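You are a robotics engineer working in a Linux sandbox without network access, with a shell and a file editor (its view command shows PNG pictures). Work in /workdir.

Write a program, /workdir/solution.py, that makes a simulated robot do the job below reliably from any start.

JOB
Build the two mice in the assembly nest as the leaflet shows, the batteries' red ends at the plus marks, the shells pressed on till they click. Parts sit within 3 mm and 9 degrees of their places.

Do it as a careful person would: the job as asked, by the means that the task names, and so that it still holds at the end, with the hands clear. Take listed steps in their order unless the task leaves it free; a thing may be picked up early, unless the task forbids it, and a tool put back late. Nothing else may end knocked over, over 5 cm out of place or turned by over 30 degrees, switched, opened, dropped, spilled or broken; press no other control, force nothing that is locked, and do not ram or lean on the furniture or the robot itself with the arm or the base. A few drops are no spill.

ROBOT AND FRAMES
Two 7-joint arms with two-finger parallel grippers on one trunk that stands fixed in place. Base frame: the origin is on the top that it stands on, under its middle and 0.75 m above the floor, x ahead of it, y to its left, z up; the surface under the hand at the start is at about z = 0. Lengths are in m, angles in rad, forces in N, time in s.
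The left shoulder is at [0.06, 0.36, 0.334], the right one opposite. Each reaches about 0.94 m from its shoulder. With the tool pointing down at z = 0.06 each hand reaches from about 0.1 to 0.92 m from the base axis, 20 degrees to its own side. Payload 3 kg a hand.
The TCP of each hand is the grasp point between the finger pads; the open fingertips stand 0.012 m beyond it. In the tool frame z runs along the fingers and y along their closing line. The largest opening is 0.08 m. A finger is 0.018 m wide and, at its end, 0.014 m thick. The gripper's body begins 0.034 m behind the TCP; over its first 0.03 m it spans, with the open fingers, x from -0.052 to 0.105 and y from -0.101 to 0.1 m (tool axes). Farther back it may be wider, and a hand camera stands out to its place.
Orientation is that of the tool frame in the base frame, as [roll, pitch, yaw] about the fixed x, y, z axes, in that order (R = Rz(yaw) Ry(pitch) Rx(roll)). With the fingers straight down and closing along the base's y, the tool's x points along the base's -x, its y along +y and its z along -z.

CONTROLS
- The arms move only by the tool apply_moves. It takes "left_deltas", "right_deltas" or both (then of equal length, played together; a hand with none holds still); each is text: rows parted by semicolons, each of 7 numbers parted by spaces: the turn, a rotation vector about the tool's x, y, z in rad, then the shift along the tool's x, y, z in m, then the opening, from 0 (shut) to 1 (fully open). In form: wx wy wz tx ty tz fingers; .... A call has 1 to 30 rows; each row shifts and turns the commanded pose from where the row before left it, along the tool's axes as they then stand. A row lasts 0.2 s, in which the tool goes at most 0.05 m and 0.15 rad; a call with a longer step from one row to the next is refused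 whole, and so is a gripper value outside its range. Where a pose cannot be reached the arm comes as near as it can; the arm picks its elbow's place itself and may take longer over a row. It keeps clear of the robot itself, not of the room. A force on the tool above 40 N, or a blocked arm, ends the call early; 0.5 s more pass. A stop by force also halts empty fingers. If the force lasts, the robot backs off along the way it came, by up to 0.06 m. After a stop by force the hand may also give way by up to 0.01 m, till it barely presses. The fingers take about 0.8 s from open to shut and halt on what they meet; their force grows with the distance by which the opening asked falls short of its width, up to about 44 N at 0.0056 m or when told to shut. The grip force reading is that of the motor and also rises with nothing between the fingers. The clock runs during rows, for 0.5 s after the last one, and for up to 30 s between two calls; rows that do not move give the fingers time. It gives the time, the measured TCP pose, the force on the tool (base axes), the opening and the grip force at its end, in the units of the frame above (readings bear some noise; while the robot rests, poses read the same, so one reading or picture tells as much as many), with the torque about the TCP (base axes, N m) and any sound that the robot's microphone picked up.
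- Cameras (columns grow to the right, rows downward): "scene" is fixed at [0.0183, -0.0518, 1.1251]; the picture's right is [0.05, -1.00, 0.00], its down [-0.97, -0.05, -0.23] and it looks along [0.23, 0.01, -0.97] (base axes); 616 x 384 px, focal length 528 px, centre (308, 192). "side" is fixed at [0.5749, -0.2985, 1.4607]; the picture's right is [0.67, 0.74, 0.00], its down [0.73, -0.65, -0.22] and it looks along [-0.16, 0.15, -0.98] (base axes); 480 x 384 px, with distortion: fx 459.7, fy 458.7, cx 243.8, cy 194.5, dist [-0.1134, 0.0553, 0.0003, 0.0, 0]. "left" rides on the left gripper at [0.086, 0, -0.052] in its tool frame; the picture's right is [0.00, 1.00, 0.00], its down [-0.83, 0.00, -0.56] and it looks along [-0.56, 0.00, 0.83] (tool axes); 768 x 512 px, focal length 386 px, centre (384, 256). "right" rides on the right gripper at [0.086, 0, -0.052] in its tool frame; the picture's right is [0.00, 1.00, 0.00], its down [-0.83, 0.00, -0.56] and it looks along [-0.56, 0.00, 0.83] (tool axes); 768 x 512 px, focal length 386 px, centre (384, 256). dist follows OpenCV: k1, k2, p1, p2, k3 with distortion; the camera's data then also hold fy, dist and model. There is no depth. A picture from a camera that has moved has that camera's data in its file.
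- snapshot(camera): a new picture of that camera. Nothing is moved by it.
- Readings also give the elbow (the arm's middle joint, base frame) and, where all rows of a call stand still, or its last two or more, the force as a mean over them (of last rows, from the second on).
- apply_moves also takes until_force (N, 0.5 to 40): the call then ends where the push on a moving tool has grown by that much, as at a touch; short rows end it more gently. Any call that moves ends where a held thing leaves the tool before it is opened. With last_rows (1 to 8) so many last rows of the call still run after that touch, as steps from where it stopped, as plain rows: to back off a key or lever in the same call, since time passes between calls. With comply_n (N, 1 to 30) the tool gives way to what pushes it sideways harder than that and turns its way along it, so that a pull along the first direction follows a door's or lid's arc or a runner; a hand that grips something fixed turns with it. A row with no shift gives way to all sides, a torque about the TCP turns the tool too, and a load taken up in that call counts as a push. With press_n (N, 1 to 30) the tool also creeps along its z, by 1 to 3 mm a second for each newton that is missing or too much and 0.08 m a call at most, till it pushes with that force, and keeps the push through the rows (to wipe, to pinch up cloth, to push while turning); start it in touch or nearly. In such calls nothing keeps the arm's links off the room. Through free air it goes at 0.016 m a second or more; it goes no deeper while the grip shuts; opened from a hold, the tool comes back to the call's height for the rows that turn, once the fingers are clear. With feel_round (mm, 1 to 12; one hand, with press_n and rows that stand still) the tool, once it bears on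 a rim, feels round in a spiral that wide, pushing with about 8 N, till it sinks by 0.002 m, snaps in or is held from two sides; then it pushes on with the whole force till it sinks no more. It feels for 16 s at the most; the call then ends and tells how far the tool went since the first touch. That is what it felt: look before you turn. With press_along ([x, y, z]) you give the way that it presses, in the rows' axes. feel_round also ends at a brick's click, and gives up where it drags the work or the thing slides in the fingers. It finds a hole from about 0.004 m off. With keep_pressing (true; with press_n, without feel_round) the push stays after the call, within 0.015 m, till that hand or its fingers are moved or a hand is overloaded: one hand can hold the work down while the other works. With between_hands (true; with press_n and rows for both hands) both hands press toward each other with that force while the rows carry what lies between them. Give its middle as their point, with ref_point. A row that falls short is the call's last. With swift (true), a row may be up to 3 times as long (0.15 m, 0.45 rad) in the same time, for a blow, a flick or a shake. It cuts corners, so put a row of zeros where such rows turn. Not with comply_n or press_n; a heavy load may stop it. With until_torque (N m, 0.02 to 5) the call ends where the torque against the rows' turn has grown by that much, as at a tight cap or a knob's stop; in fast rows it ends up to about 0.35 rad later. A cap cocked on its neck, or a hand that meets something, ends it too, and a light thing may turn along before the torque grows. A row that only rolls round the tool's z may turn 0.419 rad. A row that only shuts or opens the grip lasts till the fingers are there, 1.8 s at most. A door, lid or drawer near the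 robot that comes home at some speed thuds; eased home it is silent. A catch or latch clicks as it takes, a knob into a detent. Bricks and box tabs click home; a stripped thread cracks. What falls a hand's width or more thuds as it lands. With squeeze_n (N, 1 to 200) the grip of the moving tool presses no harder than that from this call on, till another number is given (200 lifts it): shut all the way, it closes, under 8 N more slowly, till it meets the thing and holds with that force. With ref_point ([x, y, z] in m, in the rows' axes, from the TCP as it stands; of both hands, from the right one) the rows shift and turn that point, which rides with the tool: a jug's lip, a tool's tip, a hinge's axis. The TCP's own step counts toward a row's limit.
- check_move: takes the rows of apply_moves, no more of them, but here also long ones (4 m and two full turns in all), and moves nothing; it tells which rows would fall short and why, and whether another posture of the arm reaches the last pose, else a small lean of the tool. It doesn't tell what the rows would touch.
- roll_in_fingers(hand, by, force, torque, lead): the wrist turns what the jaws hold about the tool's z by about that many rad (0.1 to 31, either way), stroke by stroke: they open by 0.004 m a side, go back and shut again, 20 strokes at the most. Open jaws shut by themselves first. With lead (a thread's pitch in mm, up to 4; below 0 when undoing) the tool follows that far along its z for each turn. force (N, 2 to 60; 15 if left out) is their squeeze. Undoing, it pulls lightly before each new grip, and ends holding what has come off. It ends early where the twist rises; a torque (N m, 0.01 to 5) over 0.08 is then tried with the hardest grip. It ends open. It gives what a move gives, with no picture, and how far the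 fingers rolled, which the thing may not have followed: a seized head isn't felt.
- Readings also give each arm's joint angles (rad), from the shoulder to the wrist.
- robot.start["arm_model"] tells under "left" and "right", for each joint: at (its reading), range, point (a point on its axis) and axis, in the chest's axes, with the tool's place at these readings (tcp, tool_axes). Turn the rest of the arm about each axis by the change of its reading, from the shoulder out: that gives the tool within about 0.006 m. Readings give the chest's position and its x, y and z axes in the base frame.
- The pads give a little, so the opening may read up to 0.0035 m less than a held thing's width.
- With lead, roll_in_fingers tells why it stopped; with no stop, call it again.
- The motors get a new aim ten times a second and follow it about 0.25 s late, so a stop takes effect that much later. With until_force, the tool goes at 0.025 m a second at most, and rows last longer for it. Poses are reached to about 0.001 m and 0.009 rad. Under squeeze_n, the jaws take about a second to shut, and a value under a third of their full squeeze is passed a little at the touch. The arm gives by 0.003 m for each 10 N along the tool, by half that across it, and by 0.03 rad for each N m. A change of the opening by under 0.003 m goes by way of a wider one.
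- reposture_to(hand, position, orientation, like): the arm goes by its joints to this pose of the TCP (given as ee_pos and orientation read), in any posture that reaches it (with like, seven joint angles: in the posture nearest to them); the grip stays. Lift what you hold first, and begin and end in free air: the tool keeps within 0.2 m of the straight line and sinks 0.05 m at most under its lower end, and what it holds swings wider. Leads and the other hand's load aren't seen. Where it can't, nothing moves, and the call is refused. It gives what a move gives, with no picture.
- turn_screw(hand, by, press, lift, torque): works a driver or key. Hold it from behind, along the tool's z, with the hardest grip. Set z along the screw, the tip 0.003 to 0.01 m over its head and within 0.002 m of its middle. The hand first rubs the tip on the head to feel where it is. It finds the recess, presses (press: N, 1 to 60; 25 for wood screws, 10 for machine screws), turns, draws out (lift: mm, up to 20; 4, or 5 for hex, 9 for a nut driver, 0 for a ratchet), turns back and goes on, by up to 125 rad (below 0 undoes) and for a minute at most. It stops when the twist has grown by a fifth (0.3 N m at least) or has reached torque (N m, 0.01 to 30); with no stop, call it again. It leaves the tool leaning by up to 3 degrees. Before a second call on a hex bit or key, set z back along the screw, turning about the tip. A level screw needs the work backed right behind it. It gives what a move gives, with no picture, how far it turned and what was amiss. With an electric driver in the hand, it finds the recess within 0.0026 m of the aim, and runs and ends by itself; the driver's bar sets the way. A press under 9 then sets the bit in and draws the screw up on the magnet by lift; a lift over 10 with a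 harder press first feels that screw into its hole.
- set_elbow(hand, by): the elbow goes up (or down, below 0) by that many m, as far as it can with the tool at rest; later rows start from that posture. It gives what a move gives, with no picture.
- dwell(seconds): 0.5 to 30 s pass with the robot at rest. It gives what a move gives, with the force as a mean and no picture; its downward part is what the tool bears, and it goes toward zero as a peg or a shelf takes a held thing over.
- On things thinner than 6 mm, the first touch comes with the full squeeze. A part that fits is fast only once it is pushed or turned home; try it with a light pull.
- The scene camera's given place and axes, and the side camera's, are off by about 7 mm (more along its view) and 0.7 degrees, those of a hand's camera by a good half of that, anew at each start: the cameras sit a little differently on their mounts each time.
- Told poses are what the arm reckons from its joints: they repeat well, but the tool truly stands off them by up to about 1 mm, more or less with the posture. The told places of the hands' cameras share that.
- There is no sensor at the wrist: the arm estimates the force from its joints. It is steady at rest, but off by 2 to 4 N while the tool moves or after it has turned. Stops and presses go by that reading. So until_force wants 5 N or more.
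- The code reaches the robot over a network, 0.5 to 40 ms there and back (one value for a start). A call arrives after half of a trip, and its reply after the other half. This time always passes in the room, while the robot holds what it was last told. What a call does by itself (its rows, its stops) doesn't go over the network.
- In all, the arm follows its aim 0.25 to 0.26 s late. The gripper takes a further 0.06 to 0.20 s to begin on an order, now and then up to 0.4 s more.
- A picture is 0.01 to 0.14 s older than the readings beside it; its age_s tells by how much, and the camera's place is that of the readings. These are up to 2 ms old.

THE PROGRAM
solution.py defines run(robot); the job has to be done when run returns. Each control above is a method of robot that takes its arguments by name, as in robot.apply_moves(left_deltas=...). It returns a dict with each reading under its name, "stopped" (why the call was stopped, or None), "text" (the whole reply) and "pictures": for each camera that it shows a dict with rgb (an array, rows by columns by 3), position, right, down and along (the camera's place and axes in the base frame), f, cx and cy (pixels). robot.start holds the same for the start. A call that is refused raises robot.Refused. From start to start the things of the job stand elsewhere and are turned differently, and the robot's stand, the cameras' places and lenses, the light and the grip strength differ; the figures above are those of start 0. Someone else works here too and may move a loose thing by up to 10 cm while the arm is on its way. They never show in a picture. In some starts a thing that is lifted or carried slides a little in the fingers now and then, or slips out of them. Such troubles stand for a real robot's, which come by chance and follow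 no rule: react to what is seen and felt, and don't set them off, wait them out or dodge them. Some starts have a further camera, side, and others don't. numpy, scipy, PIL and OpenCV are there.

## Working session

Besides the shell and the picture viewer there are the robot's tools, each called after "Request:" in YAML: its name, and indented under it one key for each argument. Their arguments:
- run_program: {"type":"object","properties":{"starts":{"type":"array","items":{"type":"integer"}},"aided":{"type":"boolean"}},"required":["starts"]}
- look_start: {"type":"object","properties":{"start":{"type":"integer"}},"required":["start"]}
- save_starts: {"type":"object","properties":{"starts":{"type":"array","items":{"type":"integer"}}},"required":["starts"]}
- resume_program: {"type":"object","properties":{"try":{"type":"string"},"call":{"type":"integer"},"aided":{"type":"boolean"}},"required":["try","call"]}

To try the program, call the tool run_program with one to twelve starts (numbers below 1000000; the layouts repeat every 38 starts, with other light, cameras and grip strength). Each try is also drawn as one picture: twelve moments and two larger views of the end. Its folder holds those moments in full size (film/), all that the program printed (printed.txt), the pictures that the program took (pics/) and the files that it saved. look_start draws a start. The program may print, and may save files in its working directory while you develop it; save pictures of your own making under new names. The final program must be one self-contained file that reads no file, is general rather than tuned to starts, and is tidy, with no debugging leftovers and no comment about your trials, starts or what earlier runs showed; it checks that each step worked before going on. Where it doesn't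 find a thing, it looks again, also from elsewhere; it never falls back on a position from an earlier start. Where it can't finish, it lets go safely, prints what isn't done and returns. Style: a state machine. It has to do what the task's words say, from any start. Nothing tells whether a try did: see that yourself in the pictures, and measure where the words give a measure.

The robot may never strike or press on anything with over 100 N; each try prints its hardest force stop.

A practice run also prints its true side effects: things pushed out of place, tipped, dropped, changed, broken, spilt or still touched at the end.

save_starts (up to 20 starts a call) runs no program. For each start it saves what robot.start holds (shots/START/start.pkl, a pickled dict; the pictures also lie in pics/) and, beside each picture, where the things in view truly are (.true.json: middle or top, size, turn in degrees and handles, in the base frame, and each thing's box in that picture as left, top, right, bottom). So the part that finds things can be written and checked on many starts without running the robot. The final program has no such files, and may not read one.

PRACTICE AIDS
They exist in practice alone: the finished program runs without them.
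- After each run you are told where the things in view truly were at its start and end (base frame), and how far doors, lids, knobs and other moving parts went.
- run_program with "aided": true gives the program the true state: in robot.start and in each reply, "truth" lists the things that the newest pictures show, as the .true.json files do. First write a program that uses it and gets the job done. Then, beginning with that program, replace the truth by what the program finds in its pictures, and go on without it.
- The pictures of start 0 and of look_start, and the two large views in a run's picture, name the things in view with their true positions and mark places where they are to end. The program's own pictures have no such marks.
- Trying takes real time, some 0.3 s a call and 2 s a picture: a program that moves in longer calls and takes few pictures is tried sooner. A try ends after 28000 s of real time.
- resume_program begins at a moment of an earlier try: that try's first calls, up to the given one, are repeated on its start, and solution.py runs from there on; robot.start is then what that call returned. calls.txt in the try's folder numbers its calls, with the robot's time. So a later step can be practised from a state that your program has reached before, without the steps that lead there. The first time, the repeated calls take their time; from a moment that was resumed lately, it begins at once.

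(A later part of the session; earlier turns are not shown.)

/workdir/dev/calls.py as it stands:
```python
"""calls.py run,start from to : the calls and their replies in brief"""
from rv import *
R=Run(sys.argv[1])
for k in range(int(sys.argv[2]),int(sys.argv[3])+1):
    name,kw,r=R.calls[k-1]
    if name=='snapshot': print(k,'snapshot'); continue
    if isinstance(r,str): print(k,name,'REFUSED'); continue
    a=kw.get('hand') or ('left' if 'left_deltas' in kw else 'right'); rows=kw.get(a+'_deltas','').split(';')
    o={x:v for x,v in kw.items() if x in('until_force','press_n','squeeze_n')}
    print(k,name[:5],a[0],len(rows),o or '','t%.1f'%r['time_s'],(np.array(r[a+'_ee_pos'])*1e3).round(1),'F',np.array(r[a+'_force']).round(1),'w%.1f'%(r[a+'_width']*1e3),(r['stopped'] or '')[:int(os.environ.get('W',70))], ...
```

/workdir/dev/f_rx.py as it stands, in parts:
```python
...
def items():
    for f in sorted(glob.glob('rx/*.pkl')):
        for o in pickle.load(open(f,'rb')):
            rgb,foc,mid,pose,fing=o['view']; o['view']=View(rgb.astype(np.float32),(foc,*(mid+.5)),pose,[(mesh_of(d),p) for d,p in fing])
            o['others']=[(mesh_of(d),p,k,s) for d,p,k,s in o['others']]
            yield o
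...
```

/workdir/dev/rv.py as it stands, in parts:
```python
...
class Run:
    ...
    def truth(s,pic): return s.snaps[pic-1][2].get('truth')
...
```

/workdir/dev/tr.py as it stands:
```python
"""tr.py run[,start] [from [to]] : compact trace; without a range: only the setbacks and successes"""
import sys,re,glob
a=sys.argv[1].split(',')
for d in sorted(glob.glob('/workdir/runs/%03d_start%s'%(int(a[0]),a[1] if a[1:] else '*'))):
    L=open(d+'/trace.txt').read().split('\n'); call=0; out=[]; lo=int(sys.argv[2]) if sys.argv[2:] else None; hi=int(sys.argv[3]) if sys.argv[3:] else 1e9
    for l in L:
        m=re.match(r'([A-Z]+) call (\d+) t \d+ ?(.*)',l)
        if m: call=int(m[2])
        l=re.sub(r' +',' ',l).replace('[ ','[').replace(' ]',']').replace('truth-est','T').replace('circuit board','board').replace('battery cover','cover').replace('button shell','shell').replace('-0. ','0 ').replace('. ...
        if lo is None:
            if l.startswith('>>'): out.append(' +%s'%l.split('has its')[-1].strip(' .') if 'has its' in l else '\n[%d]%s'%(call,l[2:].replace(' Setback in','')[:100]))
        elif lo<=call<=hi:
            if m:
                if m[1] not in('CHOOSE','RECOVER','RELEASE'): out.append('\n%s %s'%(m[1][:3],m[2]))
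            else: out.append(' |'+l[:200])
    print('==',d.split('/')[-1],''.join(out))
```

```bash
cd /workdir/dev; python calls.py 34,418 678 712 | cut -c1-230; python tr.py 34,418 797 1141 | grep -E "^(LOW|CHE|PRE)" | cut -c1-250 | head -40
```

```text
678 snapshot
679 repos r 1  t1278.9 [360.5  69.7  87.6] F [-1.3 -1.   0.3] w56.1   
680 repos r 1  t1281.2 [368.6 -23.6  87.7] F [-1.9 -2.9  1.8] w56.1   
681 repos r 1  t1283.5 [ 354.4 -115.    86. ] F [-2.5 -3.4  0.7] w56.1   
682 apply r 3 {'until_force': 10} t1284.8 [ 354.7 -114.8   75.3] F [0.9 0.  1.3] w56.1   
683 snapshot
684 apply r 9 {'until_force': 8} t1289.0 [ 353.2 -114.5   49.6] F [-1.9 -0.1 -1.3] w56.1   
685 apply r 17 {'until_force': 6} t1292.1 [ 354.3 -114.    41.6] F [ 1.4 -0.9  1.8] w56.1 stopped in row 13 (right hand): the force on the tool changed by as mu  
686 apply r 16 {'until_force': 22} t1295.2 [ 354.8 -113.6   39.8] F [-0.3 -0.2  4.3] w56.1 stopped in row 13 (right hand): the force on the tool changed by as mu  
687 apply r 3 {'squeeze_n': 200} t1297.6 [ 355.  -113.7   40.8] F [ 0.8  0.6 -1. ] w64.0   
688 apply r 3  t1298.7 [ 353.8 -114.3   48.8] F [ 0.6  0.1 -0.6] w64.0   
689 apply r 4  t1300.0 [ 354.1 -114.4   73.6] F [0.  0.3 0.3] w64.0   
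690 apply r 3 {'squeeze_n': 200} t1301.9 [ 354.1 -114.4   73.6] F [0.2 0.  0. ] w80.1   
691 snapshot
692 apply r 3  t1303.4 [ 353.9 -114.5   83.3] F [-0.8 -0.2  0.2] w80.1   
693 repos r 1  t1305.8 [ 498.6 -204.7  325.6] F [-0.3  2.2  0. ] w80.1   
694 repos r 1  t1308.1 [ 399.6 -360.4  599.9] F [ 0.3  4.3 -1.2] w80.1   
695 apply l 3 {'squeeze_n': 200} t1309.8 [399.9 359.4 599.7] F [ 2.2  2.8 -1.3] w12.1   
696 repos l 1  t1312.0 [512.1 102.  379.1] F [ 0.2  1.4 -0.1] w12.1   
697 repos l 1  t1314.1 [ 341.1 -113.9  114.4] F [-0.2 -1.2  0.9] w12.1   
698 apply l 4 {'until_force': 10} t1316.4 [ 341.3 -114.1   80.7] F [0.9 0.6 0.2] w12.1   
699 apply l 22 {'until_force': 7} t1320.0 [ 341.7 -114.5   69.5] F [-2.   0.8  0.7] w12.1 stopped in row 16 (left hand): the force on the tool changed by as muc  
700 apply l 21 {'until_force': 20} t1323.0 [ 342.1 -114.3   69.1] F [-0.3 -0.5  4.1] w12.1 stopped in row 12 (left hand): the force on the tool changed by as muc  
701 apply l 20 {'until_force': 30} t1326.8 [ 342.5 -114.7   68.9] F [ 0.2 -0.8  5.7] w12.1 stopped in row 17 (left hand): the force on the tool changed by as muc  
702 apply l 1  t1327.8 [ 342.2 -115.1   71.7] F [ 1.1 -0.4  0.1] w12.1   
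703 apply l 4  t1329.2 [ 342.4 -114.7   96.9] F [0.4 1.3 0.4] w12.1   
704 apply l 3 {'squeeze_n': 200} t1330.9 [ 342.4 -114.7   96.8] F [0.1 1.4 0.3] w79.4   
705 snapshot
706 apply l 3 {'squeeze_n': 200} t1332.9 [ 342.4 -114.7   96.8] F [-0.1  0.9  0. ] w12.3   
707 repos l 1  t1335.7 [ 342.  -114.4  105.9] F [ 1.6  1.  -1.2] w12.3   
708 repos l 1  t1338.5 [ 340.9 -114.3  114.3] F [2.9 3.2 0.3] w12.3   
709 apply l 4 {'until_force': 10} t1340.8 [ 340.9 -114.7   80.5] F [-0.3 -0.7  0.6] w12.3   
710 apply l 22 {'until_force': 7} t1344.7 [ 341.1 -114.4   69.5] F [-0.8  0.1  0.9] w12.3 stopped in row 17 (left hand): the force on the tool changed by as muc  
711 apply l 20 {'until_force': 20} t1347.5 [ 341.4 -114.9   68.9] F [-0.5 -0.3  5.7] w12.3 stopped in row 12 (left hand): the force on the tool changed by as muc  
712 apply l 21 {'until_force': 30} t1351.4 [ 341.9 -115.3   68.7] F [ 1.2 -1.1  5.9] w12.3 stopped in row 17 (left hand): the force on the tool changed by as muc  
LOW 797 | lowered [-0.7 -1.5 -0.6 0.1 0.1 -0] F [2.1 0.4 3.2] []
CHE 802 | refit blue base [-0.4 -1.8 0.2 0.1 -0.3 -0.3] 0.39 pic 149 T [1.1 0.1 -10.1] tilt 0/0 | refit blue cover [-0.1 0.2 0.6 -0.2 -1.1 0.7] 0.39 pic 149 T [1.2 0.4 1.4] tilt 1/1
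PRE 806
CHE 813 | refit blue base [-0.3 0.4 0.2 0.1 -0.1 -0.2] 0.37 pic 150 T [0.5 0.7 -10.3] tilt 0/0 | refit blue cover [0.3 0.9 0.3 0.4 -1.6 0.3] 0.39 pic 150 T [1.4 0.3 1.8] tilt 1/2
PRE 816
CHE 823 | refit blue base [-0.2 0.5 0 0 -0.1 -0.9] 0.42 pic 151 T [0.7 0.2 -10.3] tilt 0/1 | refit blue cover [0 1.3 0.4 0.1 -0.9 2.3] 0.35 pic 151 T [1.7 -0.1 1.4] tilt 1/2 |>> Setback in CHECK: the blue cover doesn't seem to sit in its place
LOW 852 | lowered [-2.9 0.6 2.1 -0.2 0.2 -0.1] F [-0.5 0.7 0.3] []
LOW 881 | lowered [0.4 0.2 -0.5 0.2 0.1 -0] F [-0.6 1 0.3] []
LOW 906 | lowered [-1.1 -0.6 -0.8 0.2 -0.3 0] F [-2.1 2.1 4.3] []
CHE 911 | refit blue base [1.2 -0.4 -0.2 0 0 0.9] 0.34 pic 166 T [-0.4 0.3 -9.8] tilt 0/0 | refit blue cover [-0.4 -0.6 0.6 -0.4 0.1 -0.2] 0.34 pic 166 T [0.7 0.8 1.2] tilt 1/0
PRE 915
CHE 922 | refit blue base [-0.5 0.3 0.5 0 -0.3 0.6] 0.39 pic 167 T [0.2 0 -10.3] tilt 0/1 | refit blue cover [-0.2 -0.6 0.5 -0.4 -0.8 -0.5] 0.36 pic 167 T [1.4 0.7 1.3] tilt 1/1
PRE 925
CHE 932 | refit blue base [1.1 0.3 -0.6 0 0.2 0.2] 0.46 pic 168 T [-1 -0.3 -9.7] tilt 0/0 | refit blue cover [-1.4 -0.5 0.7 -0.5 -1.2 -0.1] 0.40 pic 168 T [1.5 0.6 1.8] tilt 1/2 |>> Setback in CHECK: the blue cover doesn't seem to sit in its place
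LOW 951 | lowered [0.3 0.9 -1.4 0.1 0.2 -0.1] F [-0.2 -0.4 2.6] []
CHE 956 | refit blue base [0.1 -0.5 0.2 0 -0.3 -0.3] 0.41 pic 173 T [0.6 0.2 -9.4] tilt 0/0 | refit blue cover [-0.7 -0.2 0.7 0.6 2.5 -0] 0.77 pic 173 T [0.3 0.6 0.4] tilt 1/2
PRE 960
CHE 968 | refit blue base [0.1 0.4 0.5 0 -0.3 0.6] 0.40 pic 174 T [0.6 -0.3 -9.9] tilt 0/1 | refit blue cover [-0.2 -0.5 0.9 -0.3 -1.1 -0.5] 0.37 pic 174 T [0.8 0.3 1.6] tilt 1/2
PRE 971
CHE 978 | refit blue base [0.2 -0.4 -0.2 0.1 -0.1 -0.1] 0.35 pic 175 T [0.4 0.1 -9.7] tilt 0/1 | refit blue cover [-0.2 -0.5 0.9 -0.6 -0.9 -0.4] 0.36 pic 175 T [1.6 0.6 1.8] tilt 1/2 |>> Setback in CHECK: the blue cover doesn't seem to sit in its pla
LOW 1014 | lowered [1.3 -0.5 -1.1 0.1 -0.1 0.2] F [-0.2 -0.3 0.9] []
LOW 1036 | lowered [0.6 0.5 -1.7 -0.3 -0.1 -0.1] F [0.4 0 3.3] []
CHE 1041 | refit blue base [-0.2 -0.1 0.1 -0.2 -0.1 -0.3] 0.42 pic 188 T [1.1 -0.3 -9.2] tilt 0/1 | refit blue cover [-0.2 -0.4 1 0.5 3.1 -0.5] 0.76 pic 188 T [0.3 0.1 0.2] tilt 0/2
PRE 1045
CHE 1053 | refit blue base [-0.1 0.1 0.5 0 -0.3 -0.3] 0.52 pic 189 T [0.3 0.6 -9.7] tilt 0/1 | refit blue cover [-0.2 -0.2 0.8 -0.4 -1 -0.4] 0.37 pic 189 T [1.5 0.4 1.9] tilt 1/2
PRE 1056
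CHE 1063 | refit blue base [-0.7 0.2 0.2 -0.1 -0.1 -0.7] 0.45 pic 190 T [0 0.4 -9.9] tilt 0/1 | refit blue cover [-0.2 0.5 0.8 0.1 -1 1.1] 0.37 pic 190 T [1.2 0 1.8] tilt 1/2 |>> Setback in CHECK: the blue cover doesn't seem to sit in its place
LOW 1088 | lowered [0.1 -0.9 4.3 0.2 0.1 -0.1] F [-0.1 -0.3 -2] []
LOW 1111 | lowered [1.2 0.7 -1.6 -0.3 0.3 -0.1] F [-0.6 -1.3 2.3] []
CHE 1116 | refit blue base [0.2 -0.4 0 0 -0.1 0] 0.42 pic 199 T [1.2 0 -9.1] tilt 0/1 | refit blue cover [-0.5 -0.4 1.1 0.7 2.8 -0.7] 0.72 pic 199 T [0.7 -0.2 0.4] tilt 1/2
PRE 1120
CHE 1128 | refit blue base [0.8 -0.1 0.6 0 -0.2 0.2] 0.45 pic 200 T [0.5 0.1 -9.6] tilt 0/1 | refit blue cover [-0.2 0 1 -0.2 -1 0.7] 0.36 pic 200 T [0.7 0.9 1.9] tilt 0/2
PRE 1131
CHE 1138 | refit blue base [0.5 0.4 0 0 0 -0.3] 0.38 pic 201 T [-0.1 -0.2 -9.7] tilt 0/1 | refit blue cover [-0.7 0.3 1.2 0.1 -1.3 1.5] 0.37 pic 201 T [0.7 0.6 1.8] tilt 1/2 |>> Setback in CHECK: the blue cover doesn't seem to sit in its place
```

```bash
cd /workdir/dev; ls ../runs/034_start418 | head; python tr.py 34,418 280 400 | cut -c1-260 | head -40
```

```text
calls.txt
film
film.png
fits.pkl
pics
printed.txt
rec.pkl
solution.py
trace.txt
== 034_start418 
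LOW 284 | lowered [0.1 -0.1 -0.4 0.1 0.3 0] F [0.7 0.1 -0.9] []
EXA 289 | found battery 1.64; receiver 1.59 pic 57
PLA 294 | pick right grip 0 cost 0.0 total 1.0 gap 12 [199.3 -60.8 5.1] ['white'] [1.1 0 0 2.9 0 0.2 -2.8] T [0.7 0.8 -0.1] tilt 0/0
GRA 294 | refit battery [0.1 0 -0.1 -0.1 0 -0.2] 0.82 pic 58 T [0.8 0.7 0] tilt 0/0
INS 303 | grip [0.3 -0.1 0.1] [0 0.1 0] moved 0.3 score 0.67 w 9.2 pic 59 T [0 -0.1 0.5] tilt 0/0 | put white cost 0.4 [349 -5.5 48.2] [0.9 0.2 0 2.5 0 0.4 -0.7]
ALI 304 | LET FALL battery [320.5 -10 91.4] 0.0 |>> Setback in ALIGN: TEST drop of the battery
SEA 307 | found battery 1.55 pic 60
EXA 310 | found holder 1.01; battery 1.56; receiver 1.57 pic 61
PLA 312 | pick left grip 1 cost 0.0 total 0.3 gap 12 [256.9 16.1 5] ['white'] [1.1 0.1 0 2.7 0 0.3 -2.3] T [0.1 0.9 -0] tilt 49/0
GRA 312 | refit battery [-0.5 -0.6 0 0 0 -0.1] 0.85 pic 62 T [0.6 0.3 -0.1] tilt 49/0
INS 323 | grip [0.2 0.1 -0.1] [0 -0.4 0.2] moved 0.2 score 0.55 w 9.2 pic 63 T [0.9 -0.1 0.1] tilt 52/0 | put white cost 0.3 [348.9 -5.4 48.3] [0.9 0.2 0 2.5 0 0.4 -0.7]
ALI 324 | grip [0.4 -0.1 -0.2] [0 -0.1 0.1] moved 0.4 score 0.62 w 9.2 pic 64 T [-0.1 0.7 0.3] tilt 51/0 | refit white base [0.2 -0.4 -0.1 -0.1 0.1 -0.3] 0.58 pic 64 T [-0.2 1 -9.6] tilt 0/0
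LOW 327 | lowered [0.1 0.7 -4.6 0.1 0.2 -0.2] F [-0.7 -0.6 -0.5] []
CHE 331 | refit white base [0.2 0.1 0.2 0.1 0 0] 0.62 pic 65 T [-0.4 -0.1 -9.8] tilt 0/0 | refit battery [-0.5 -0.3 -0.7 0 0 0.1] 0.65 pic 65 T [0.1 0.6 0.6] tilt 60/0 |>> The white mouse has its battery.
EXA 334 | found receiver 1.88 pic 66
PLA 338 | pick left grip 0 cost 0.0 total 0.5 gap 12 [235.2 -154 9.1] ['white', 'blue'] [1.2 0.4 0 2.2 0 0.5 -3.3] T [-0.2 0 -0.1] tilt 0/0
GRA 338 | refit receiver [0.7 0.4 0 0 0 0.1] 0.94 pic 67 T [0.3 -0.6 -0.1] tilt 0/0
INS 347 | grip [0.1 0 -0] [0 -1.5 -0.1] moved 0.3 score 0.88 w 15.2 pic 68 T [0.2 0.2 -0.1] tilt 0/2 | put blue cost 0.2 [328.9 -117.1 50.2] [1.1 0.4 0 2.2 0 0.5 -2.1]
ALI 348 | grip [0 0 -0] [0 -0.7 -0] moved 0.2 score 0.52 w 15.2 pic 69 T [-0.1 -0.1 0.5] tilt 1/1 | refit blue base [0.3 0.5 -0.1 -0.7 0.3 -0.8] 0.45 pic 69 T [-0.2 -0.1 -9.9] tilt 0/1
LOW 351 | lowered [0.7 -0.1 0.6 0 -0.1 -0] F [-0.1 0.9 1.8] []
CHE 355 | refit blue base [1 0.6 0.3 -0.2 0.1 0.4] 0.54 pic 70 T [-0.3 0.2 -10.2] tilt 0/1 | refit receiver [-0.3 0.2 -0.1 -0.3 -0.2 0] 0.62 pic 70 T [-0.6 -0.2 -0.8] tilt 0/1 |>> The blue mouse has its receiver.
EXA 358 | found holder 1.23; receiver 1.75 pic 71
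PLA 363 | pick right grip 0 cost 0.0 total 0.1 gap 12 [257.1 92.2 9.1] ['white'] [1.2 0.3 0 2.4 0 0.4 -1.6] T [-0.1 -0.2 -0.1] tilt 0/0
GRA 363 | refit receiver [-0.3 0 0 0 0 0.1] 0.73 pic 72 T [-0.4 0 -0.1] tilt 0/0
INS 372 | grip [0.3 -0.1 0.2] [0 -0.4 -0.1] moved 0.4 score 0.70 w 15.2 pic 73 T [0.3 0.5 0.2] tilt 0/0 | put white cost 0.2 [330.1 -6 49.8] [1 0.2 0 2.6 0 0.4 -2.2]
ALI 373 | grip [-0.3 0.1 0.1] [-0.1 -0.8 -0] moved 0.4 score 0.66 w 15.2 pic 74 T [-0.3 0.1 0.3] tilt 1/1 | refit white base [-0.4 0.4 -0.5 0.1 -0.1 0.2] 0.50 pic 74 T [0 -0.4 -9.3] tilt 0/0
LOW 376 | lowered [-0.6 -0.2 -0.1 0.1 0 -0.2] F [1.7 -1.3 0.2] []
CHE 380 | refit white base [-0.1 0.1 0.1 -0.2 0 -0.1] 0.57 pic 75 T [0.1 0.3 -9.4] tilt 0/0 | refit receiver [-0.1 -0.1 0.1 -0.1 0.1 0.4] 0.85 pic 75 T [0.1 0.4 0.3] tilt 0/0 |>> The white mouse has its receiver.
EXA 383 | found white shell 1.57 pic 76
PLA 385 | pick right grip 30 cost 0.0 total 1.2 gap 12 [333 269.2 15.2] ['white'] [1.2 0.8 0 1.6 0 0.8 0.4] T [1 -0.2 -0.2] tilt 0/0
GRA 385 | refit white shell [-0.7 0.9 -0.7 -0.1 -0.2 0] 0.84 pic 77 T [-0.2 -0.1 0.5] tilt 0/0
INS 394 | grip [0.7 -0.2 -0] [-0.2 -0.3 -0.1] moved 0.9 score 0.70 w 55.7 pic 78 T [0.1 0 0.7] tilt 0/0 | put white cost 0.8 [375.9 -5.4 39.8] [0.9 0.3 0 2.5 0 0.4 -2.3]
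ALI 395 | grip [0.1 0 0.1] [0.1 -0.1 -0.1] moved 0.2 score 0.57 w 55.7 pic 79 T [0.3 0.2 0.4] tilt 0/0 | refit white base [-0.4 -0.1 0 -0.1 0 0.1] 0.51 pic 79 T [0.5 0.4 -9.4] tilt 0/0
LOW 399 | call 402 apply_moves stopped in row 14 (right hand): the force on the tool changed by as much as was asked; the commanded pose now lies on the row's line, as far along as the tool got snap | lowered [0.8 -0.1 0.9 0.3 -0.5 0.3] F [0.3 0 2.1] ['snap']
```

```bash
cd /workdir/dev; cat rv.py | head -40; cat t_crop.py | head -50
```

```text
"""offline access to a recorded run: R=Run(dir|'19' |'19,0'); R.view(pic), R.fits, R.truth(pic); CLI: rv.py run pic[:kind] ... -> v/rv.png"""
from off import *
import glob
def rundir(r):
    if os.path.isdir(str(r)): return r
    a=str(r).split(','); return sorted(glob.glob('/workdir/runs/%03d_start%s'%(int(a[0]),a[1] if a[1:] else '*')))[0]
class Run:
    def __init__(s,r):
        s.dir=rundir(r); s.start,s.calls=pickle.load(open(s.dir+'/rec.pkl','rb')); s.fits=pickle.load(open(s.dir+'/fits.pkl','rb'))
        s.snaps=[(k,c[1]['camera'],c[2]) for k,c in enumerate(s.calls) if c[0]=='snapshot']; s.tint={}
        for k,cam,r in s.snaps:
            if cam not in s.tint: s.tint[cam]=unit(np.median(s.raw(r,cam)[200:].reshape(-1,3),axis=0))*3**.5
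    def raw(s,r,cam): return cv2.imdecode(r['pictures'][cam]['rgb'],1).astype(np.float32)
    def truth(s,pic): return s.snaps[pic-1][2].get('truth')
    def view(s,pic):
        k,cam,r=s.snaps[pic-1]; p=r['pictures'][cam]; rgb=s.raw(r,cam); rgb/=(s.tint[cam]*np.median(rgb[200::4,::4])).astype(np.float32)
        f=next((f for f in s.fits if f[0]==pic),None)
        if f is None:
            tool=lambda r:shift(*r[cam+'_ee_pos'])@pose_of(np.r_[0,0,0,Rotation.from_euler('xyz',r[cam+'_orientation']).as_rotvec()])
            last=lambda k:next(c[2] for c in s.calls[k::-1] if c[0]!='snapshot' and not isinstance(c[2],str))
            g=next((f for f in s.fits if s.snaps[f[0]-1][1]==cam),None); q=last(k)
            pose=tool(q)@inverse(g[6])@g[5] if g else camera_pose(p)
            v=View(rgb,(p['f'],p['cx'],p['cy']),pose,[(fingers_mesh(round(q[cam+'_width']/MM,1)),tool(q))]); v.tool=tool(q); return v
        v=View(rgb,(p['f'],p['cx'],p['cy']),f[5],[(fingers_mesh(round(f[7]/MM,1)),f[6])]); v.tool=f[6]; return v
    def at(s,pic): return [(f[1],f[2],f[3] or KD[f[2]].mesh,f[4],[(KD[n].mesh,p) for n,p in f[8]]) for f in s.fits if f[0]==pic]
if __name__=='__main__':
    R=Run(sys.argv[1]); ims=[]
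    for a in sys.argv[2:]:
        pic,*key=a.split(':'); pic=int(pic); v=R.view(pic)
        if key==['raw']: ims.append(label(cv2.resize((255*np.clip(v.rgb[::-1,::-1]/2.3,0,1)**.7).astype(np.uint8),(630,420),interpolation=cv2.INTER_AREA),a)); continue
        for tag,name,m,p,o in R.at(pic):
            if not key or key[0] in name: ims.append(label(draw(v,[(m,p,o)]),'%d %s %s'%(pic,tag,name)))
    save('rv',tile(ims,min(len(ims),3 if len(ims)!=4 else 2)))
"""crops round a point: RUN,START:x,y,z(mm):pic,pic..[:half]; pics '-' lists the close pictures that show the point"""
from rv import *
ims=[]
for a in sys.argv[1:]:
    r,p,pics,*h=a.split(':'); R=Run(r); p=np.array([list(map(float,p.split(',')))])*MM; h=int(h[0]) if h else 60
    if pics.startswith('-'):
        out=[]
        for pic in range(int(pics[1:] or 1),len(R.snaps)+1):
            v=R.view(pic); d=np.linalg.norm(v.pose[:3,3]-p); px=v.project(p)
            if d<.36 and v.inside(px,20).all() and not v.covered(v.fingers)[int(px[0,1]),int(px[0,0])]: out.append('%d(%.0f)'%(pic,d*100))
        print(r,' '.join(out)); continue
    for pic in map(int,pics.split(',')):
        v=R.view(pic); c,rw=np.clip(v.project(p)[0].astype(int),0,[767,511])
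        im=cv2.copyMakeBorder((255*np.clip(v.rgb/2.3,0,1)**.7).astype(np.uint8),h,h,h,h,0)[rw:rw+2*h,c:c+2*h]
        ims.append(label(cv2.resize(im,(300,300),interpolation=cv2.INTER_CUBIC),'%s:%d'%(r,pic)))
if ims: save('rv',tile(ims,min(4,len(ims))))
```

```bash
cd /workdir/dev; cat src/g_kinds.py; cat src/b_models.py
```

```text
# ---------------------------------------------------------------- kinds of things, their grips and their seats

SURE = 0.1      # grips that cost less are the ones to seat a part from, or to turn it upright


@dataclass(eq=False)
class Grip:
    tool: np.ndarray        # the tool's pose in the part's frame
    skew: np.ndarray        # the part of that by which the pads stand askew; the shutting fingers may turn it away
    width: float            # the part's width between the pads, square and askew
    span: float
    cost: float             # 0 for the surest grip

    @property
    def held(self):
        """The part's pose in the tool's frame, once it lies square between the pads."""
        return self.skew @ inverse(self.tool)


def both_ways(*angles):
    return (0, *(side * angle for angle in angles for side in (-1, 1)))


def pinch(x, tips, width, cost=0.0, y=0.0, yaw=0.0, length=17, bite=3, tilts=(0,), twists=(0,), rolls=(0,)):
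    """Grips from above on a piece of this width and length at (x, y), with the fingers' lowest point at the height tips (mm).

    The hand stands either way round; it is tilted about its closing line, twisted about the vertical and rolled sideways.
    The pads' lowest stretch, about as high as bite, is centred on the piece.
    """
    grips = []
    for way, tilt, twist, roll in itertools.product((0, 180), tilts, twists, rolls):
        square = turn("z", yaw) @ turn("y", tilt) @ turn("z", way) @ DOWN
        if square[2, 0] < -0.7:     # the camera would hang lower than the fingers
            continue
        edge = apply(square, np.c_[PAD_EDGE[:, 0], np.zeros(len(PAD_EDGE)), PAD_EDGE[:, 1]])
        spot = np.average(edge, axis=0, weights=np.exp(-edge[:, 2] / bite))
        lift = tips - edge[:, 2].min() + (width / 2 + 12) * np.sin(abs(roll) * DEG)
        square = shift(*np.array([x - spot[0], y - spot[1], lift]) * MM) @ square
        tool = about(np.array([x, y, tips + 3]) * MM, turn("z", yaw + twist) @ turn("x", roll) @ turn("z", -yaw)) @ square
        span = (width + length * np.sin(abs(twist) * DEG)) / np.cos(twist * DEG) + 6 * np.sin(abs(roll) * DEG)
        extra = 0.3 * bool(tilt) + abs(tilt) / 40 + bool(twist) + abs(twist) / 20 + abs(roll) / 8
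        grips.append(Grip(tool, inverse(square) @ tool, width * MM, span * MM, cost + extra))
    return grips


def turned_grips(grips, motion, cost=0.0):
    return [replace(grip, tool=motion @ grip.tool, cost=grip.cost + cost) for grip in grips]


def righting(grips):
    """These grips, marked as the ones to choose for a part that must be turned upright."""
    return [replace(grip, cost=SURE / 2) for grip in grips]


TILTS = both_ways(14, 24, 32, 42, 50)


def base_grips():
    grips = pinch(-5, 1.2, 57.4, tilts=TILTS) + pinch(8, 1.2, 57.1, 0.4) + pinch(-18, 1.2, 57.5, 0.6, tilts=TILTS)
    grips += pinch(-35, 9.5, 18.4, 2, tilts=TILTS) + pinch(-35, 9.5, 10.9, 2, yaw=90, tilts=TILTS)      # by the socket
    for side in (-1, 1):
        grips += pinch(-35, 9.5, 10.9, 2.5, y=4.5 * side, yaw=90) + pinch(6 + 4.5 * side, 11, 26.2, 2.5)
    return grips + pinch(-41, 9.5, 18.4, 2.5) + pinch(-35, 12.2, 18.4, 3) + pinch(-35, 12.2, 10.9, 3, yaw=90)


def board_grips():
    grips = pinch(7.95, 9.8, 14.6, length=10, tilts=both_ways(12, 25, 38), twists=both_ways(20))
    grips += pinch(7.95, 7.8, 14.6, rolls=(-13, 13), tilts=both_ways(20))
    grips += pinch(-12, 1.9, 9.9, 2.5, length=10.8, tilts=TILTS)
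    for angle in (98, 106, 112, 118, 132, 148, 164, 180, 200):      # for one that lies upside down
        over = turned_grips(pinch(12.9, -1.5, 35.7), about(np.array([12.9, 0, 4]) * MM, turn("y", angle)), angle / 100)
        grips += righting(over) if angle < 120 else over
    return grips + pinch(7.95, 5.5, 10, 1, yaw=90) + pinch(7.95, 9.8, 10, 1.2, yaw=90, length=14.6, tilts=TILTS, twists=both_ways(20))


def wheel_grips():
    grips = pinch(0, 3.6, 6.8)
    for (tilt, tips), side in itertools.product(((15, 4.9), (30, 5.7), (45, 5.9)), (-1, 1)):
        grips += turned_grips(pinch(0, tips, 6.8), turn("y", side * tilt), tilt / 40)
    for tilt in both_ways(35, 55, 70):
        grips += turned_grips(pinch(0, -3, 21.4, yaw=90), turn("x", tilt), 2)
    return grips


def battery_grips():
    grips = pinch(0, -2.2, 10, yaw=90) + pinch(0, -3.4, 10, 0.2, yaw=90, tilts=TILTS, twists=both_ways(20, 40))
    grips += pinch(0, -3.4, 43.7, 1.5, length=4, tilts=TILTS) + pinch(0, -0.8, 43.7, 1.8, length=4, tilts=TILTS)
    for side in (-1, 1):
        leaning = side * np.array([33, 51])
        grips += pinch(side * 5, -3.4, 43.7, 2.5) + pinch(side * 6, -3.6, 43.7, 2.5, length=4, tilts=leaning, twists=both_ways(15))
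        grips += pinch(0, -3.4, 10, 1.5, y=side * 12, yaw=90, tilts=TILTS, twists=both_ways(25, 40))
        grips += pinch(0, -3.6, 10, 2, y=side * 17, yaw=90, tilts=leaning, twists=both_ways(10, 20))
        grips += pinch(0, -3.6, 10, 2.5, y=side * 20, yaw=90, tilts=leaning)
    return grips


def receiver_grips():
    grips = pinch(0, 9.5, 15.6, tilts=TILTS) + pinch(0, 9.5, 7.5, 0.8, yaw=90, bite=8, tilts=TILTS)
    grips += pinch(0, 6, 15.6, length=7.5, bite=30, tilts=TILTS, twists=(-20, -10, 10, 20))
    grips += pinch(0, 5, 7.5, 0.8, yaw=90, length=15.6, bite=30, tilts=TILTS, twists=(-25, -12, 12, 25))
    over = about(14.8 * MM * UP, turn("y", 180))
    for width, yaw in ((15.6, 0), (7.5, 90)):
        grips += turned_grips(pinch(0, 12.4, width, yaw=yaw, tilts=both_ways(20)), over, 1)
    grips += righting(turned_grips(pinch(0, 12.4, 15.6, tilts=(-40, -30, 30, 40)), over))
    for side, (axis, width, yaw) in itertools.product((-90, 90), (("y", 15.6, 0), ("x", 7.5, 90))):
        lying = about(14.8 * MM * UP, turn(axis, side))
        grips += turned_grips(pinch(0, 12, width, yaw=yaw, tilts=both_ways(25)), lying, 1)
        raising = turned_grips(pinch(0, 12, width, yaw=yaw, tilts=(-50, -46, 46, 50)), shift(z=3.5 * MM) @ lying)
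        grips += righting(grip for grip in raising if lean(grip.tool) > 90 * DEG)
        for aside, (across, heading, middle) in itertools.product((0, -5, 5), ((width, yaw, 14.8), (18.2, 90 - yaw, 9.1))):
            x, y = turn("z", heading)[:2, 0] * aside        # off centre or from end to end, for one that lies close to something
            grips += turned_grips(pinch(x, middle - 2.8, across, y=y, yaw=heading), about(middle * MM * UP, turn(axis, side)), 2)
    return grips


def shell_grips(end, near):
    grips = pinch(end * near, 1.5, 57.3, tilts=TILTS, rolls=both_ways(7)) + pinch(end * 19, 1.5, 56.6, 1, tilts=TILTS)
    grips += pinch(end * near, 9.2, 57.3, 1.2, tilts=TILTS) + pinch(end * 13, 1.5, 57.3, 1, tilts=TILTS, twists=(-15, 15), length=8)
    over = about(np.array([end * 8.5, 0, 3.5]) * MM, turn("y", -end * 164))
    grips += turned_grips(pinch(end * 8.5, -2, 57.3, tilts=both_ways(20, 36)), over, 1)
    raising = turned_grips(pinch(end * 8.5, -2, 57.3, tilts=(-43, -41, 41, 43)), over)
    return grips + righting(grip for grip in raising if (turn("y", end * 54) @ grip.tool)[2, 0] > 0.8 and lean(grip.tool) < 90 * DEG)


def makeshift_grips(part, cell=2 * MM):
    """Grips for a part that lies awkwardly, best first: wherever the pads would meet two sides of it that face each other."""
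    grips, size = [], int(part.mesh.radius / cell) + 6
    for yaw, tilt, roll in itertools.product(range(0, 180, 12), both_ways(22, 40), both_ways(18, 34)):
        frame = inverse(part.pose) @ shift(*part.centre) @ turn("z", yaw) @ turn("x", roll) @ turn("y", tilt) @ DOWN
        points = apply(inverse(frame), part.mesh.skin)
        sides = np.full((2, 2 * size + 1, 2 * size + 1), -1.0)      # how far it stands out toward either pad
        for side, sign in zip(sides, (1, -1)):
            np.maximum.at(side, tuple((points[:, ::2] / cell).round().astype(int).T + size), sign * points[:, 1])
        core, whole = (ndimage.maximum_filter(sides, (1, cells, cells)) for cells in (7, 11))
        slope = (np.maximum.accumulate(whole, axis=2) - core).max(0)
        width = ndimage.maximum_filter(sides.sum(0), 7)
        flaw = np.maximum(slope, core.sum(0) - width) / (1.6 * MM)
        for i, k in 2 * np.argwhere(((flaw < 1) & (width > 6 * MM) & (width < 66 * MM))[::2, ::2]):
            tool = frame @ shift((i - size) * cell, (core[0, i, k] - core[1, i, k]) / 2, (k - size) * cell - 3.3 * MM)
            cost = 3 + flaw[i, k] + abs(tilt) / 60 + abs(roll) / 40 + np.hypot(i - size, k - size) / size
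            grips += [Grip(tool @ twin, shift(), max(width[i, k] - 3 * MM, 6 * MM), core[:, i, k].sum(), cost) for twin in EITHER_WAY]
    return sorted(grips, key=lambda grip: grip.cost)[::len(grips) // 3000 * 2 + 1]


@functools.cache
def fingertip_poses():
    """The tool in all its slants, with its shut fingertips just above the origin."""
    slants = np.array([grip.tool for grip in pinch(0, 2, 0, tilts=both_ways(12, 20, 25, 29, 33, 42, 50), rolls=both_ways(8, 16, 24))])
    slants = slants[clearance(apply(slants, HAND_BALLS[:, :3]), HAND_BALLS[:, 3], [TABLE]) > 3 * MM]
    return np.concatenate([turn("z", yaw) @ slants for yaw in range(0, 180, 10)])


FLAT = ("y", 0)
TOPPLES = tuple(((axis, side * angle), FLAT) for axis, angle in (("x", 12), ("y", 25), ("y", 54), ("x", 45)) for side in (-1, 1))
EITHER_WAY = (shift(), turn("z", 180))


@dataclass(eq=False)
class Kind:
    name: str
    mesh: Mesh
    count: int = 1
    yaws: range = range(0, 360, 15)         # the headings to try when looking for it
    seeds: int = 4                          # how many likely places to try
    least: float = 0.6                      # the least score at which it is worth a closer look
    plain: float = 1.0                      # the score that it should reach from close by
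    shows: float = 0.45                     # the share of its edges that should show under the hand
    rests: tuple = (FLAT,)                  # the turns that give its ways of lying
    falls: tuple = ()                       # further ways of lying after a fall
    topples: tuple = TOPPLES                # slants at which it may be let go, each with the way that it then lies
    perches: bool = False                   # it may well lie aslant on other things
    round: bool = False                     # a turn about its y makes no difference
    grips: tuple = ()
    seat: np.ndarray = None                 # its place in the mouse (a base's: in its half of the nest)
    twins: tuple = (shift(),)               # turns that make no difference there
    hover: float = 0.015                    # how far above its seat it is lined up
    drop: float = 0.0                       # how far above its seat the fingers must stop
    squeeze: float = 200
    clicks: bool = False
    wary: float = 0.25                      # how much better it must fit after a slide in the fingers for that to be believed

    def rest_at(self, pose):
        """The way of lying that is nearest to a pose."""
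        return max(self.rests + self.falls, key=lambda rest: max(turn(*rest)[2, :3] @ (pose @ twin)[2, :3] for twin in self.twins))


NEST = Kind("nest", nest_mesh(), yaws=range(-20, 21, 5), seeds=2)
LEAFLET = Kind("leaflet", leaflet_mesh())
HOLDER = Kind("holder", holder_mesh(), 2, range(-90, 90, 8))
CRADLE = shift(z=0.0258)    # a wheel's place in a holder

BOARD = Kind("circuit board", board_mesh(), 2, plain=0.9, perches=True, grips=board_grips(), seat=shift(0.0192, 0, 0.0105), squeeze=25,
             falls=(("y", -148), ("y", 180), ("y", 123), ("xy", (134, -8)), ("xy", (-134, -8))))
WHEEL = Kind("wheel", wheel_mesh(), 2, seeds=16, least=0.68, plain=0.8, falls=(("x", 55),), round=True, grips=wheel_grips(),
             seat=shift(0.02715, 0, 0.0251), twins=EITHER_WAY, squeeze=25, wary=4)
BATTERY = Kind("battery", battery_mesh(), 2, plain=1.15, perches=True, round=True, grips=battery_grips(),
               seat=shift(-0.016, 0, 0.0132), hover=0.02, drop=0.0053, squeeze=25, wary=1)
RECEIVER = Kind("receiver", receiver_mesh(), 2, range(0, 360, 20), seeds=8, least=0.85, shows=0.1,
                rests=(FLAT, ("y", 90)), falls=(("x", 90), ("y", 180)),
                topples=((("x", 12), FLAT), (("y", 120), ("y", 90)), (("x", 115), ("x", 90))),
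                grips=receiver_grips(), seat=shift(-0.035, 0, 0.008), twins=EITHER_WAY, hover=0.013, wary=4)

COLOURS = {"white": 0.055, "blue": -0.055}      # each mouse's half of the nest
BASES = {colour: Kind(f"{colour} base", base_mesh(colour), shows=0.35, grips=base_grips(), seat=shift(y=y, z=0.0198), hover=0.022)
         for colour, y in COLOURS.items()}
SHELLS, COVERS = ({colour: Kind(f"{colour} {name}", shell_mesh(colour, end), plain=1.05, shows=0.3, grips=shell_grips(end, near),
                                falls=(("y", end * 164), ("y", -end * 90)), seat=shift(z=0.0068), hover=0.035, clicks=True)
                   for colour in COLOURS}
                  for name, end, near in (("button shell", 1, 11.5), ("battery cover", -1, 9.5)))

# The leaflet's steps, each with the kind of part for either mouse.
STEPS = [BASES, *(dict.fromkeys(COLOURS, kind) for kind in (BOARD, WHEEL, BATTERY, RECEIVER)), SHELLS, COVERS]

# Things are looked for in this order, so that the plainer ones are blanked out for the rest.
SEARCH_ORDER = [[NEST], [LEAFLET], [HOLDER], [BOARD], [*BASES.values(), *SHELLS.values(), *COVERS.values()],
                [WHEEL], [BATTERY], [RECEIVER]]


def upright(kind, pose, up):
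    """A pose with a round part turned about its axle so that its z points as far up as it can."""
    return pose @ turn("y", np.arctan2(pose[:3, 0] @ up, pose[:3, 2] @ up) / DEG) if kind.round else pose
# ---------------------------------------------------------------- the things of the job
# Each is drawn standing on z = 0 (round ones about their middle), with x toward the mouse's wheel end.

LENGTH, BREADTH, TAPER = 53.15, 28.65, 0.041    # the half sizes of a mouse's outline, and how it narrows


def mouse_outline(inset):
    angles = (np.arange(48) + 0.5) * np.pi / 24
    ring = np.c_[np.cos(angles), np.sin(angles)]
    ring /= (np.abs(ring) ** 3).sum(1, keepdims=True) ** (1 / 3)
    return ring * (LENGTH - inset, BREADTH - inset) * np.c_[np.ones(48), 1 - TAPER * ring[:, 0]]


def fork(x, y, bottom, notch, paint):
    solids = box(x, y, 10, 3.4, bottom, notch, paint)
    for side in (-1, 1):
        solids += loft([level(oblong(x + side * (10 - wide) / 2, y, wide, 3.4), notch + up)
                        for wide, up in ((3.25, 0), (3.25, 2), (1.5, 4))], paint)
    return solids


def base_mesh(paint):
    solids = loft([level(mouse_outline(inset), z) for inset, z in ((1.4, 0), (0, 5.7), (0.1, 6), (3, 6), (3, 8))], paint)
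    solids += loft([level(oblong(-35, 0, *size), z) for size, z in (
        ((10.9, 18.4), 8), ((10.9, 18.4), 15), ((5.15, 12.65), 15), ((5.15, 12.65), 8.1))], [paint, paint, "hole"])
    solids += box(31.4, 0, 2.9, 23.8, 8, 10.3, paint) + lathe(8, 0, [(4, 8), (4, 9.15)], "lens")
    solids += box(-14, 9.05, 2.1, 4.8, 8, 8.1, "hole")
    for side in (-1, 1):
        solids += lathe(6, side * 11.5, [(3.5, 8), (3.5, 10.5), (1.6, 10.5), (1.6, 13.9), (0.6, 16)], paint, 10)
        solids += box(-16, side * 23.85, 6, 0.6, 8, 16.2, paint)
        for end in (-1, 1):
            solids += loft([level(oblong(-16 + end * (7.1 + cut), side * 16.5, 2.9 - 2 * cut, 3), z)
                            for cut, z in ((0, 8), (0, 12.4), (0.85, 14.4))], paint)
    return Mesh(solids)


def board_mesh():
    solids = box(0, 0, 40.8, 35.7, 0, 1.4, ["mint", "green"]) + box(-12, 0, 10.8, 9.9, 1.4, 4.2, "black")
    for side in (-1, 1):
        solids += box(12.9, side * 14.45, 12.5, 5.6, 1.4, 7.6, "black")
        solids += box(15.2, side * 14.45, 1.6, 2.9, 7.6, 8.8, "cream")
        solids += fork(7.95, side * 5.6, 1.4, 13, "cream") + lathe(-13.2, side * 11.5, [(1.9, -0.05), (1.9, 0.5)], "hole", 10)
        for pad in range(3):
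            solids += box(-5.75 + 4 * pad, side * 12.6, 1.65, 3.3, 1.4, 2.2, "gold")
    return Mesh(solids)


def wheel_mesh():
    solids = lathe(0, 0, [(9, -3.4), (10.7, -2.3), (10.7, 2.3), (9, 3.4)], "tyre", 24)
    for ends in ((-8.55, -3.4), (3.4, 8.55)):
        solids += lathe(0, 0, [(1.6, z) for z in ends], "cream", 10)
    return Mesh(moved(solids, turn("x", 90)))


def battery_mesh():
    """Its red end points along -y."""
    profile = [(4.7, -21.85), (5.12, -21.1), (5.12, 9.3), (5.12, 20.7), (4.7, 21.4), (1.7, 21.4), (1.7, 22.4)]
    return Mesh(moved(lathe(0, 0, profile, ["plate", "cell", "red", "plate", "plate", "plate"], 20), turn("x", 90)))


def receiver_mesh():
    def ring(inset, z):
        x, y = 3.76 - inset, 7.8 - inset
        half = np.array([(x, 0.7 - y), (x, y - 0.7), (x - 0.7, y), (0.7 - x, y)])
        return level(np.vstack([half, -half]), z)
    cap = loft([ring(0.5, 11.4), ring(0, 12), ring(0, 17.6), ring(0.5, 18.2)], "black")
    return Mesh(cap + box(0, 0, 4.4, 11.9, 0, 11.4, "steel"))


def shell_mesh(paint, end):
    """The button shell (end 1) or the battery cover (end -1), drawn about the middle of the whole mouse."""
    def height(x, y):
        u = x / LENGTH
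        out = (abs(u) ** 3 + np.abs(y / BREADTH / (1 - TAPER * u)) ** 3) ** (1 / 3)
        return 7 + (23.4 - 2.35 * u - 4.9 * u * u) * np.maximum(1 - out ** 2.29, 0) ** 0.369

    def half_width(x):
        return BREADTH * (1 - TAPER * x / LENGTH) * (1 - abs(x / LENGTH) ** 3) ** (1 / 3)

    def flank(x, slot):
        """One side of a cross-section, from the rim up to a slot of this half width."""
        y = slot + (half_width(x) - slot) * np.array([1, 1, 0.993, 0.972, 0.935, 0.88, 0.8, 0.69, 0.55, 0.38, 0.2, 0])
        return np.c_[np.full(len(y), x), y, np.r_[0, 7, height(x, y[2:])]]

    def wall(sections):
        rings = [np.vstack([section, section[::-1] * (0.97, 0.945, 0.947)]) for section in sections]
        (points, faces, _), = loft([(rings[0] + rings[0][::-1]) / 2] + rings, paint, capped=False)
        inside = (faces % len(rings[0]) >= len(sections[0])).all(1) & (faces >= len(rings[0])).all(1)
        return [(points, faces, np.where(inside, "dim " + paint, paint).tolist())]

    if end < 0:
        flanks = [flank(-x, 0) for x in (0.3, 8, 16, 23, 29, 35, 40, 44.2, 47.3, 49.7, 51.5, 52.5, 53, LENGTH - 1e-9)]
        return Mesh(wall([np.vstack([side * (1, -1, 1), side[-2::-1]]) for side in flanks]))
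    places = (1.7, 9, 16.1, 18.2, 25, 31.5, 38.3, 40.4, 44.2, 47.3, 49.7, 51.5, 52.5, 53.08)
    flanks = [flank(x, 4.47 if 18 < x < 39 else 0.55) for x in places]
    return Mesh(wall(flanks) + wall([side[::-1] * (1, -1, 1) for side in flanks]) + box(4.2, 0, 5, 19.5, 26.5, 28.5, paint))


def nest_mesh():
    solids = loft([level(oblong(0, 0, 159.8 - cut, 229.6 - cut), z) for cut, z in ((0, 0), (0, 7), (2, 8))], "plate")
    for y in (-55, 55):
        solids += box(0, y, 91.8, 31.7, 8, 19.6, "black")
        for x, out in itertools.product((45.8, -45.6), (-1, 1)):
            solids += lathe(x, y + out * (25 if x > 0 else 26.5), [(3.9, 8), (3.9, 24.6), (1.8, 27.8)], "cream", 10)
    return Mesh(solids)


def holder_mesh():
    return Mesh(box(0, 0, 80, 170, 0, 11.8, "slate") + fork(0, 5.3, 11.8, 24.1, "hole") + fork(0, -5.3, 11.8, 24.1, "hole"))


def leaflet_mesh():
    """A card that leans away from the robot, on a prop."""
    top = level(oblong(38, 0, 1, 420), 265)
    return Mesh(loft([level(oblong(-96, 0, 1, 420), 0), top], "paper")
                + loft([level(oblong(1, 0, 191, 420), 0), top + (1.5, 0, 0)], "table"))


def plinth_mesh():
    def outline(side, rear):
        return np.vstack([np.roll(circle(0, 0, 72), 2, axis=0)[:5], [(5, side), (-rear, 0.7 * side), (-rear, -0.7 * side), (5, -side)]])
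    return Mesh(prism(outline(98, 155), 0, 18, "white") + prism(outline(74, 135), 0, 100, "white")
                + lathe(0, 0, [(70, 100), (60, 150), (60, 330)], "white", 12))


def berth_mesh():
    """The space round a plinth that the robot won't let a hand into."""
    outline = np.vstack([np.roll(circle(0, 0, 100, 32), 8, axis=0)[:17], [(-165, 90), (-165, -90)]])
    return Mesh(loft([level(outline * 0.88, 0), level(outline, 30), level(outline, 330)], "white"))


def post_mesh():
    return Mesh(lathe(0, 0, [(56, 0), (56, 75)], "black", 12) + box(-25, 0, 200, 62, 70, 108, "black")
                + lathe(0, 0, [(26, 100), (26, 400)], "black", 8) + lathe(0, 0, [(26, 400), (26, 1200)], "black", 8))


PAD_EDGE = np.array([(-8.65, -5.35), (-8.55, 8.5), (-7.75, 10.6), (-5, 12), (5, 12), (7.75, 10.6), (8.55, 8.5), (8.65, -5.35)])


@functools.lru_cache(maxsize=64)
def fingers_mesh(opening):
    """Both fingers in the tool's frame, for an opening in mm."""
    finger = loft([np.c_[PAD_EDGE[:, 0], np.full(8, y), PAD_EDGE[:, 1]] for y in (-0.1, 9.45, 14.35)], ["rubber", "finger"])
    finger += loft([level(oblong(0, y, wide, 7.7), z)
                    for y, wide, z in ((21.05, 21.1, -45), (21.05, 21.1, -22.35), (12, 17.2, -5.35))], "finger")
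    finger = moved(finger, shift(y=opening / 2))
    return Mesh(finger + moved(finger, turn("z", 180)))
```

```bash
cd /workdir/dev; cat > /tmp/q1.py <<'E'
from rv import *
R=Run(sys.argv[1])
for pic in map(int,sys.argv[2].split(',')):
    T=R.truth(pic); T=T if isinstance(T,list) else T['things'] if T else []
    print('pic',pic)
    for t in T:
        c=t.get('middle') or t.get('top')
        if c and .29<c[0]<.44 and float(sys.argv[3])<c[1]<float(sys.argv[4]): print('  ',{k:v for k,v in t.items() if k not in('box','handles')})
E
cp /tmp/q1.py q1.py; OMP_NUM_THREADS=1 python q1.py 34,418 70,97,104,129,130,131,201 -.17 -.06 | cut -c1-220
```

```text
pic 70
pic 97
pic 104
pic 129
pic 130
pic 131
pic 201
```

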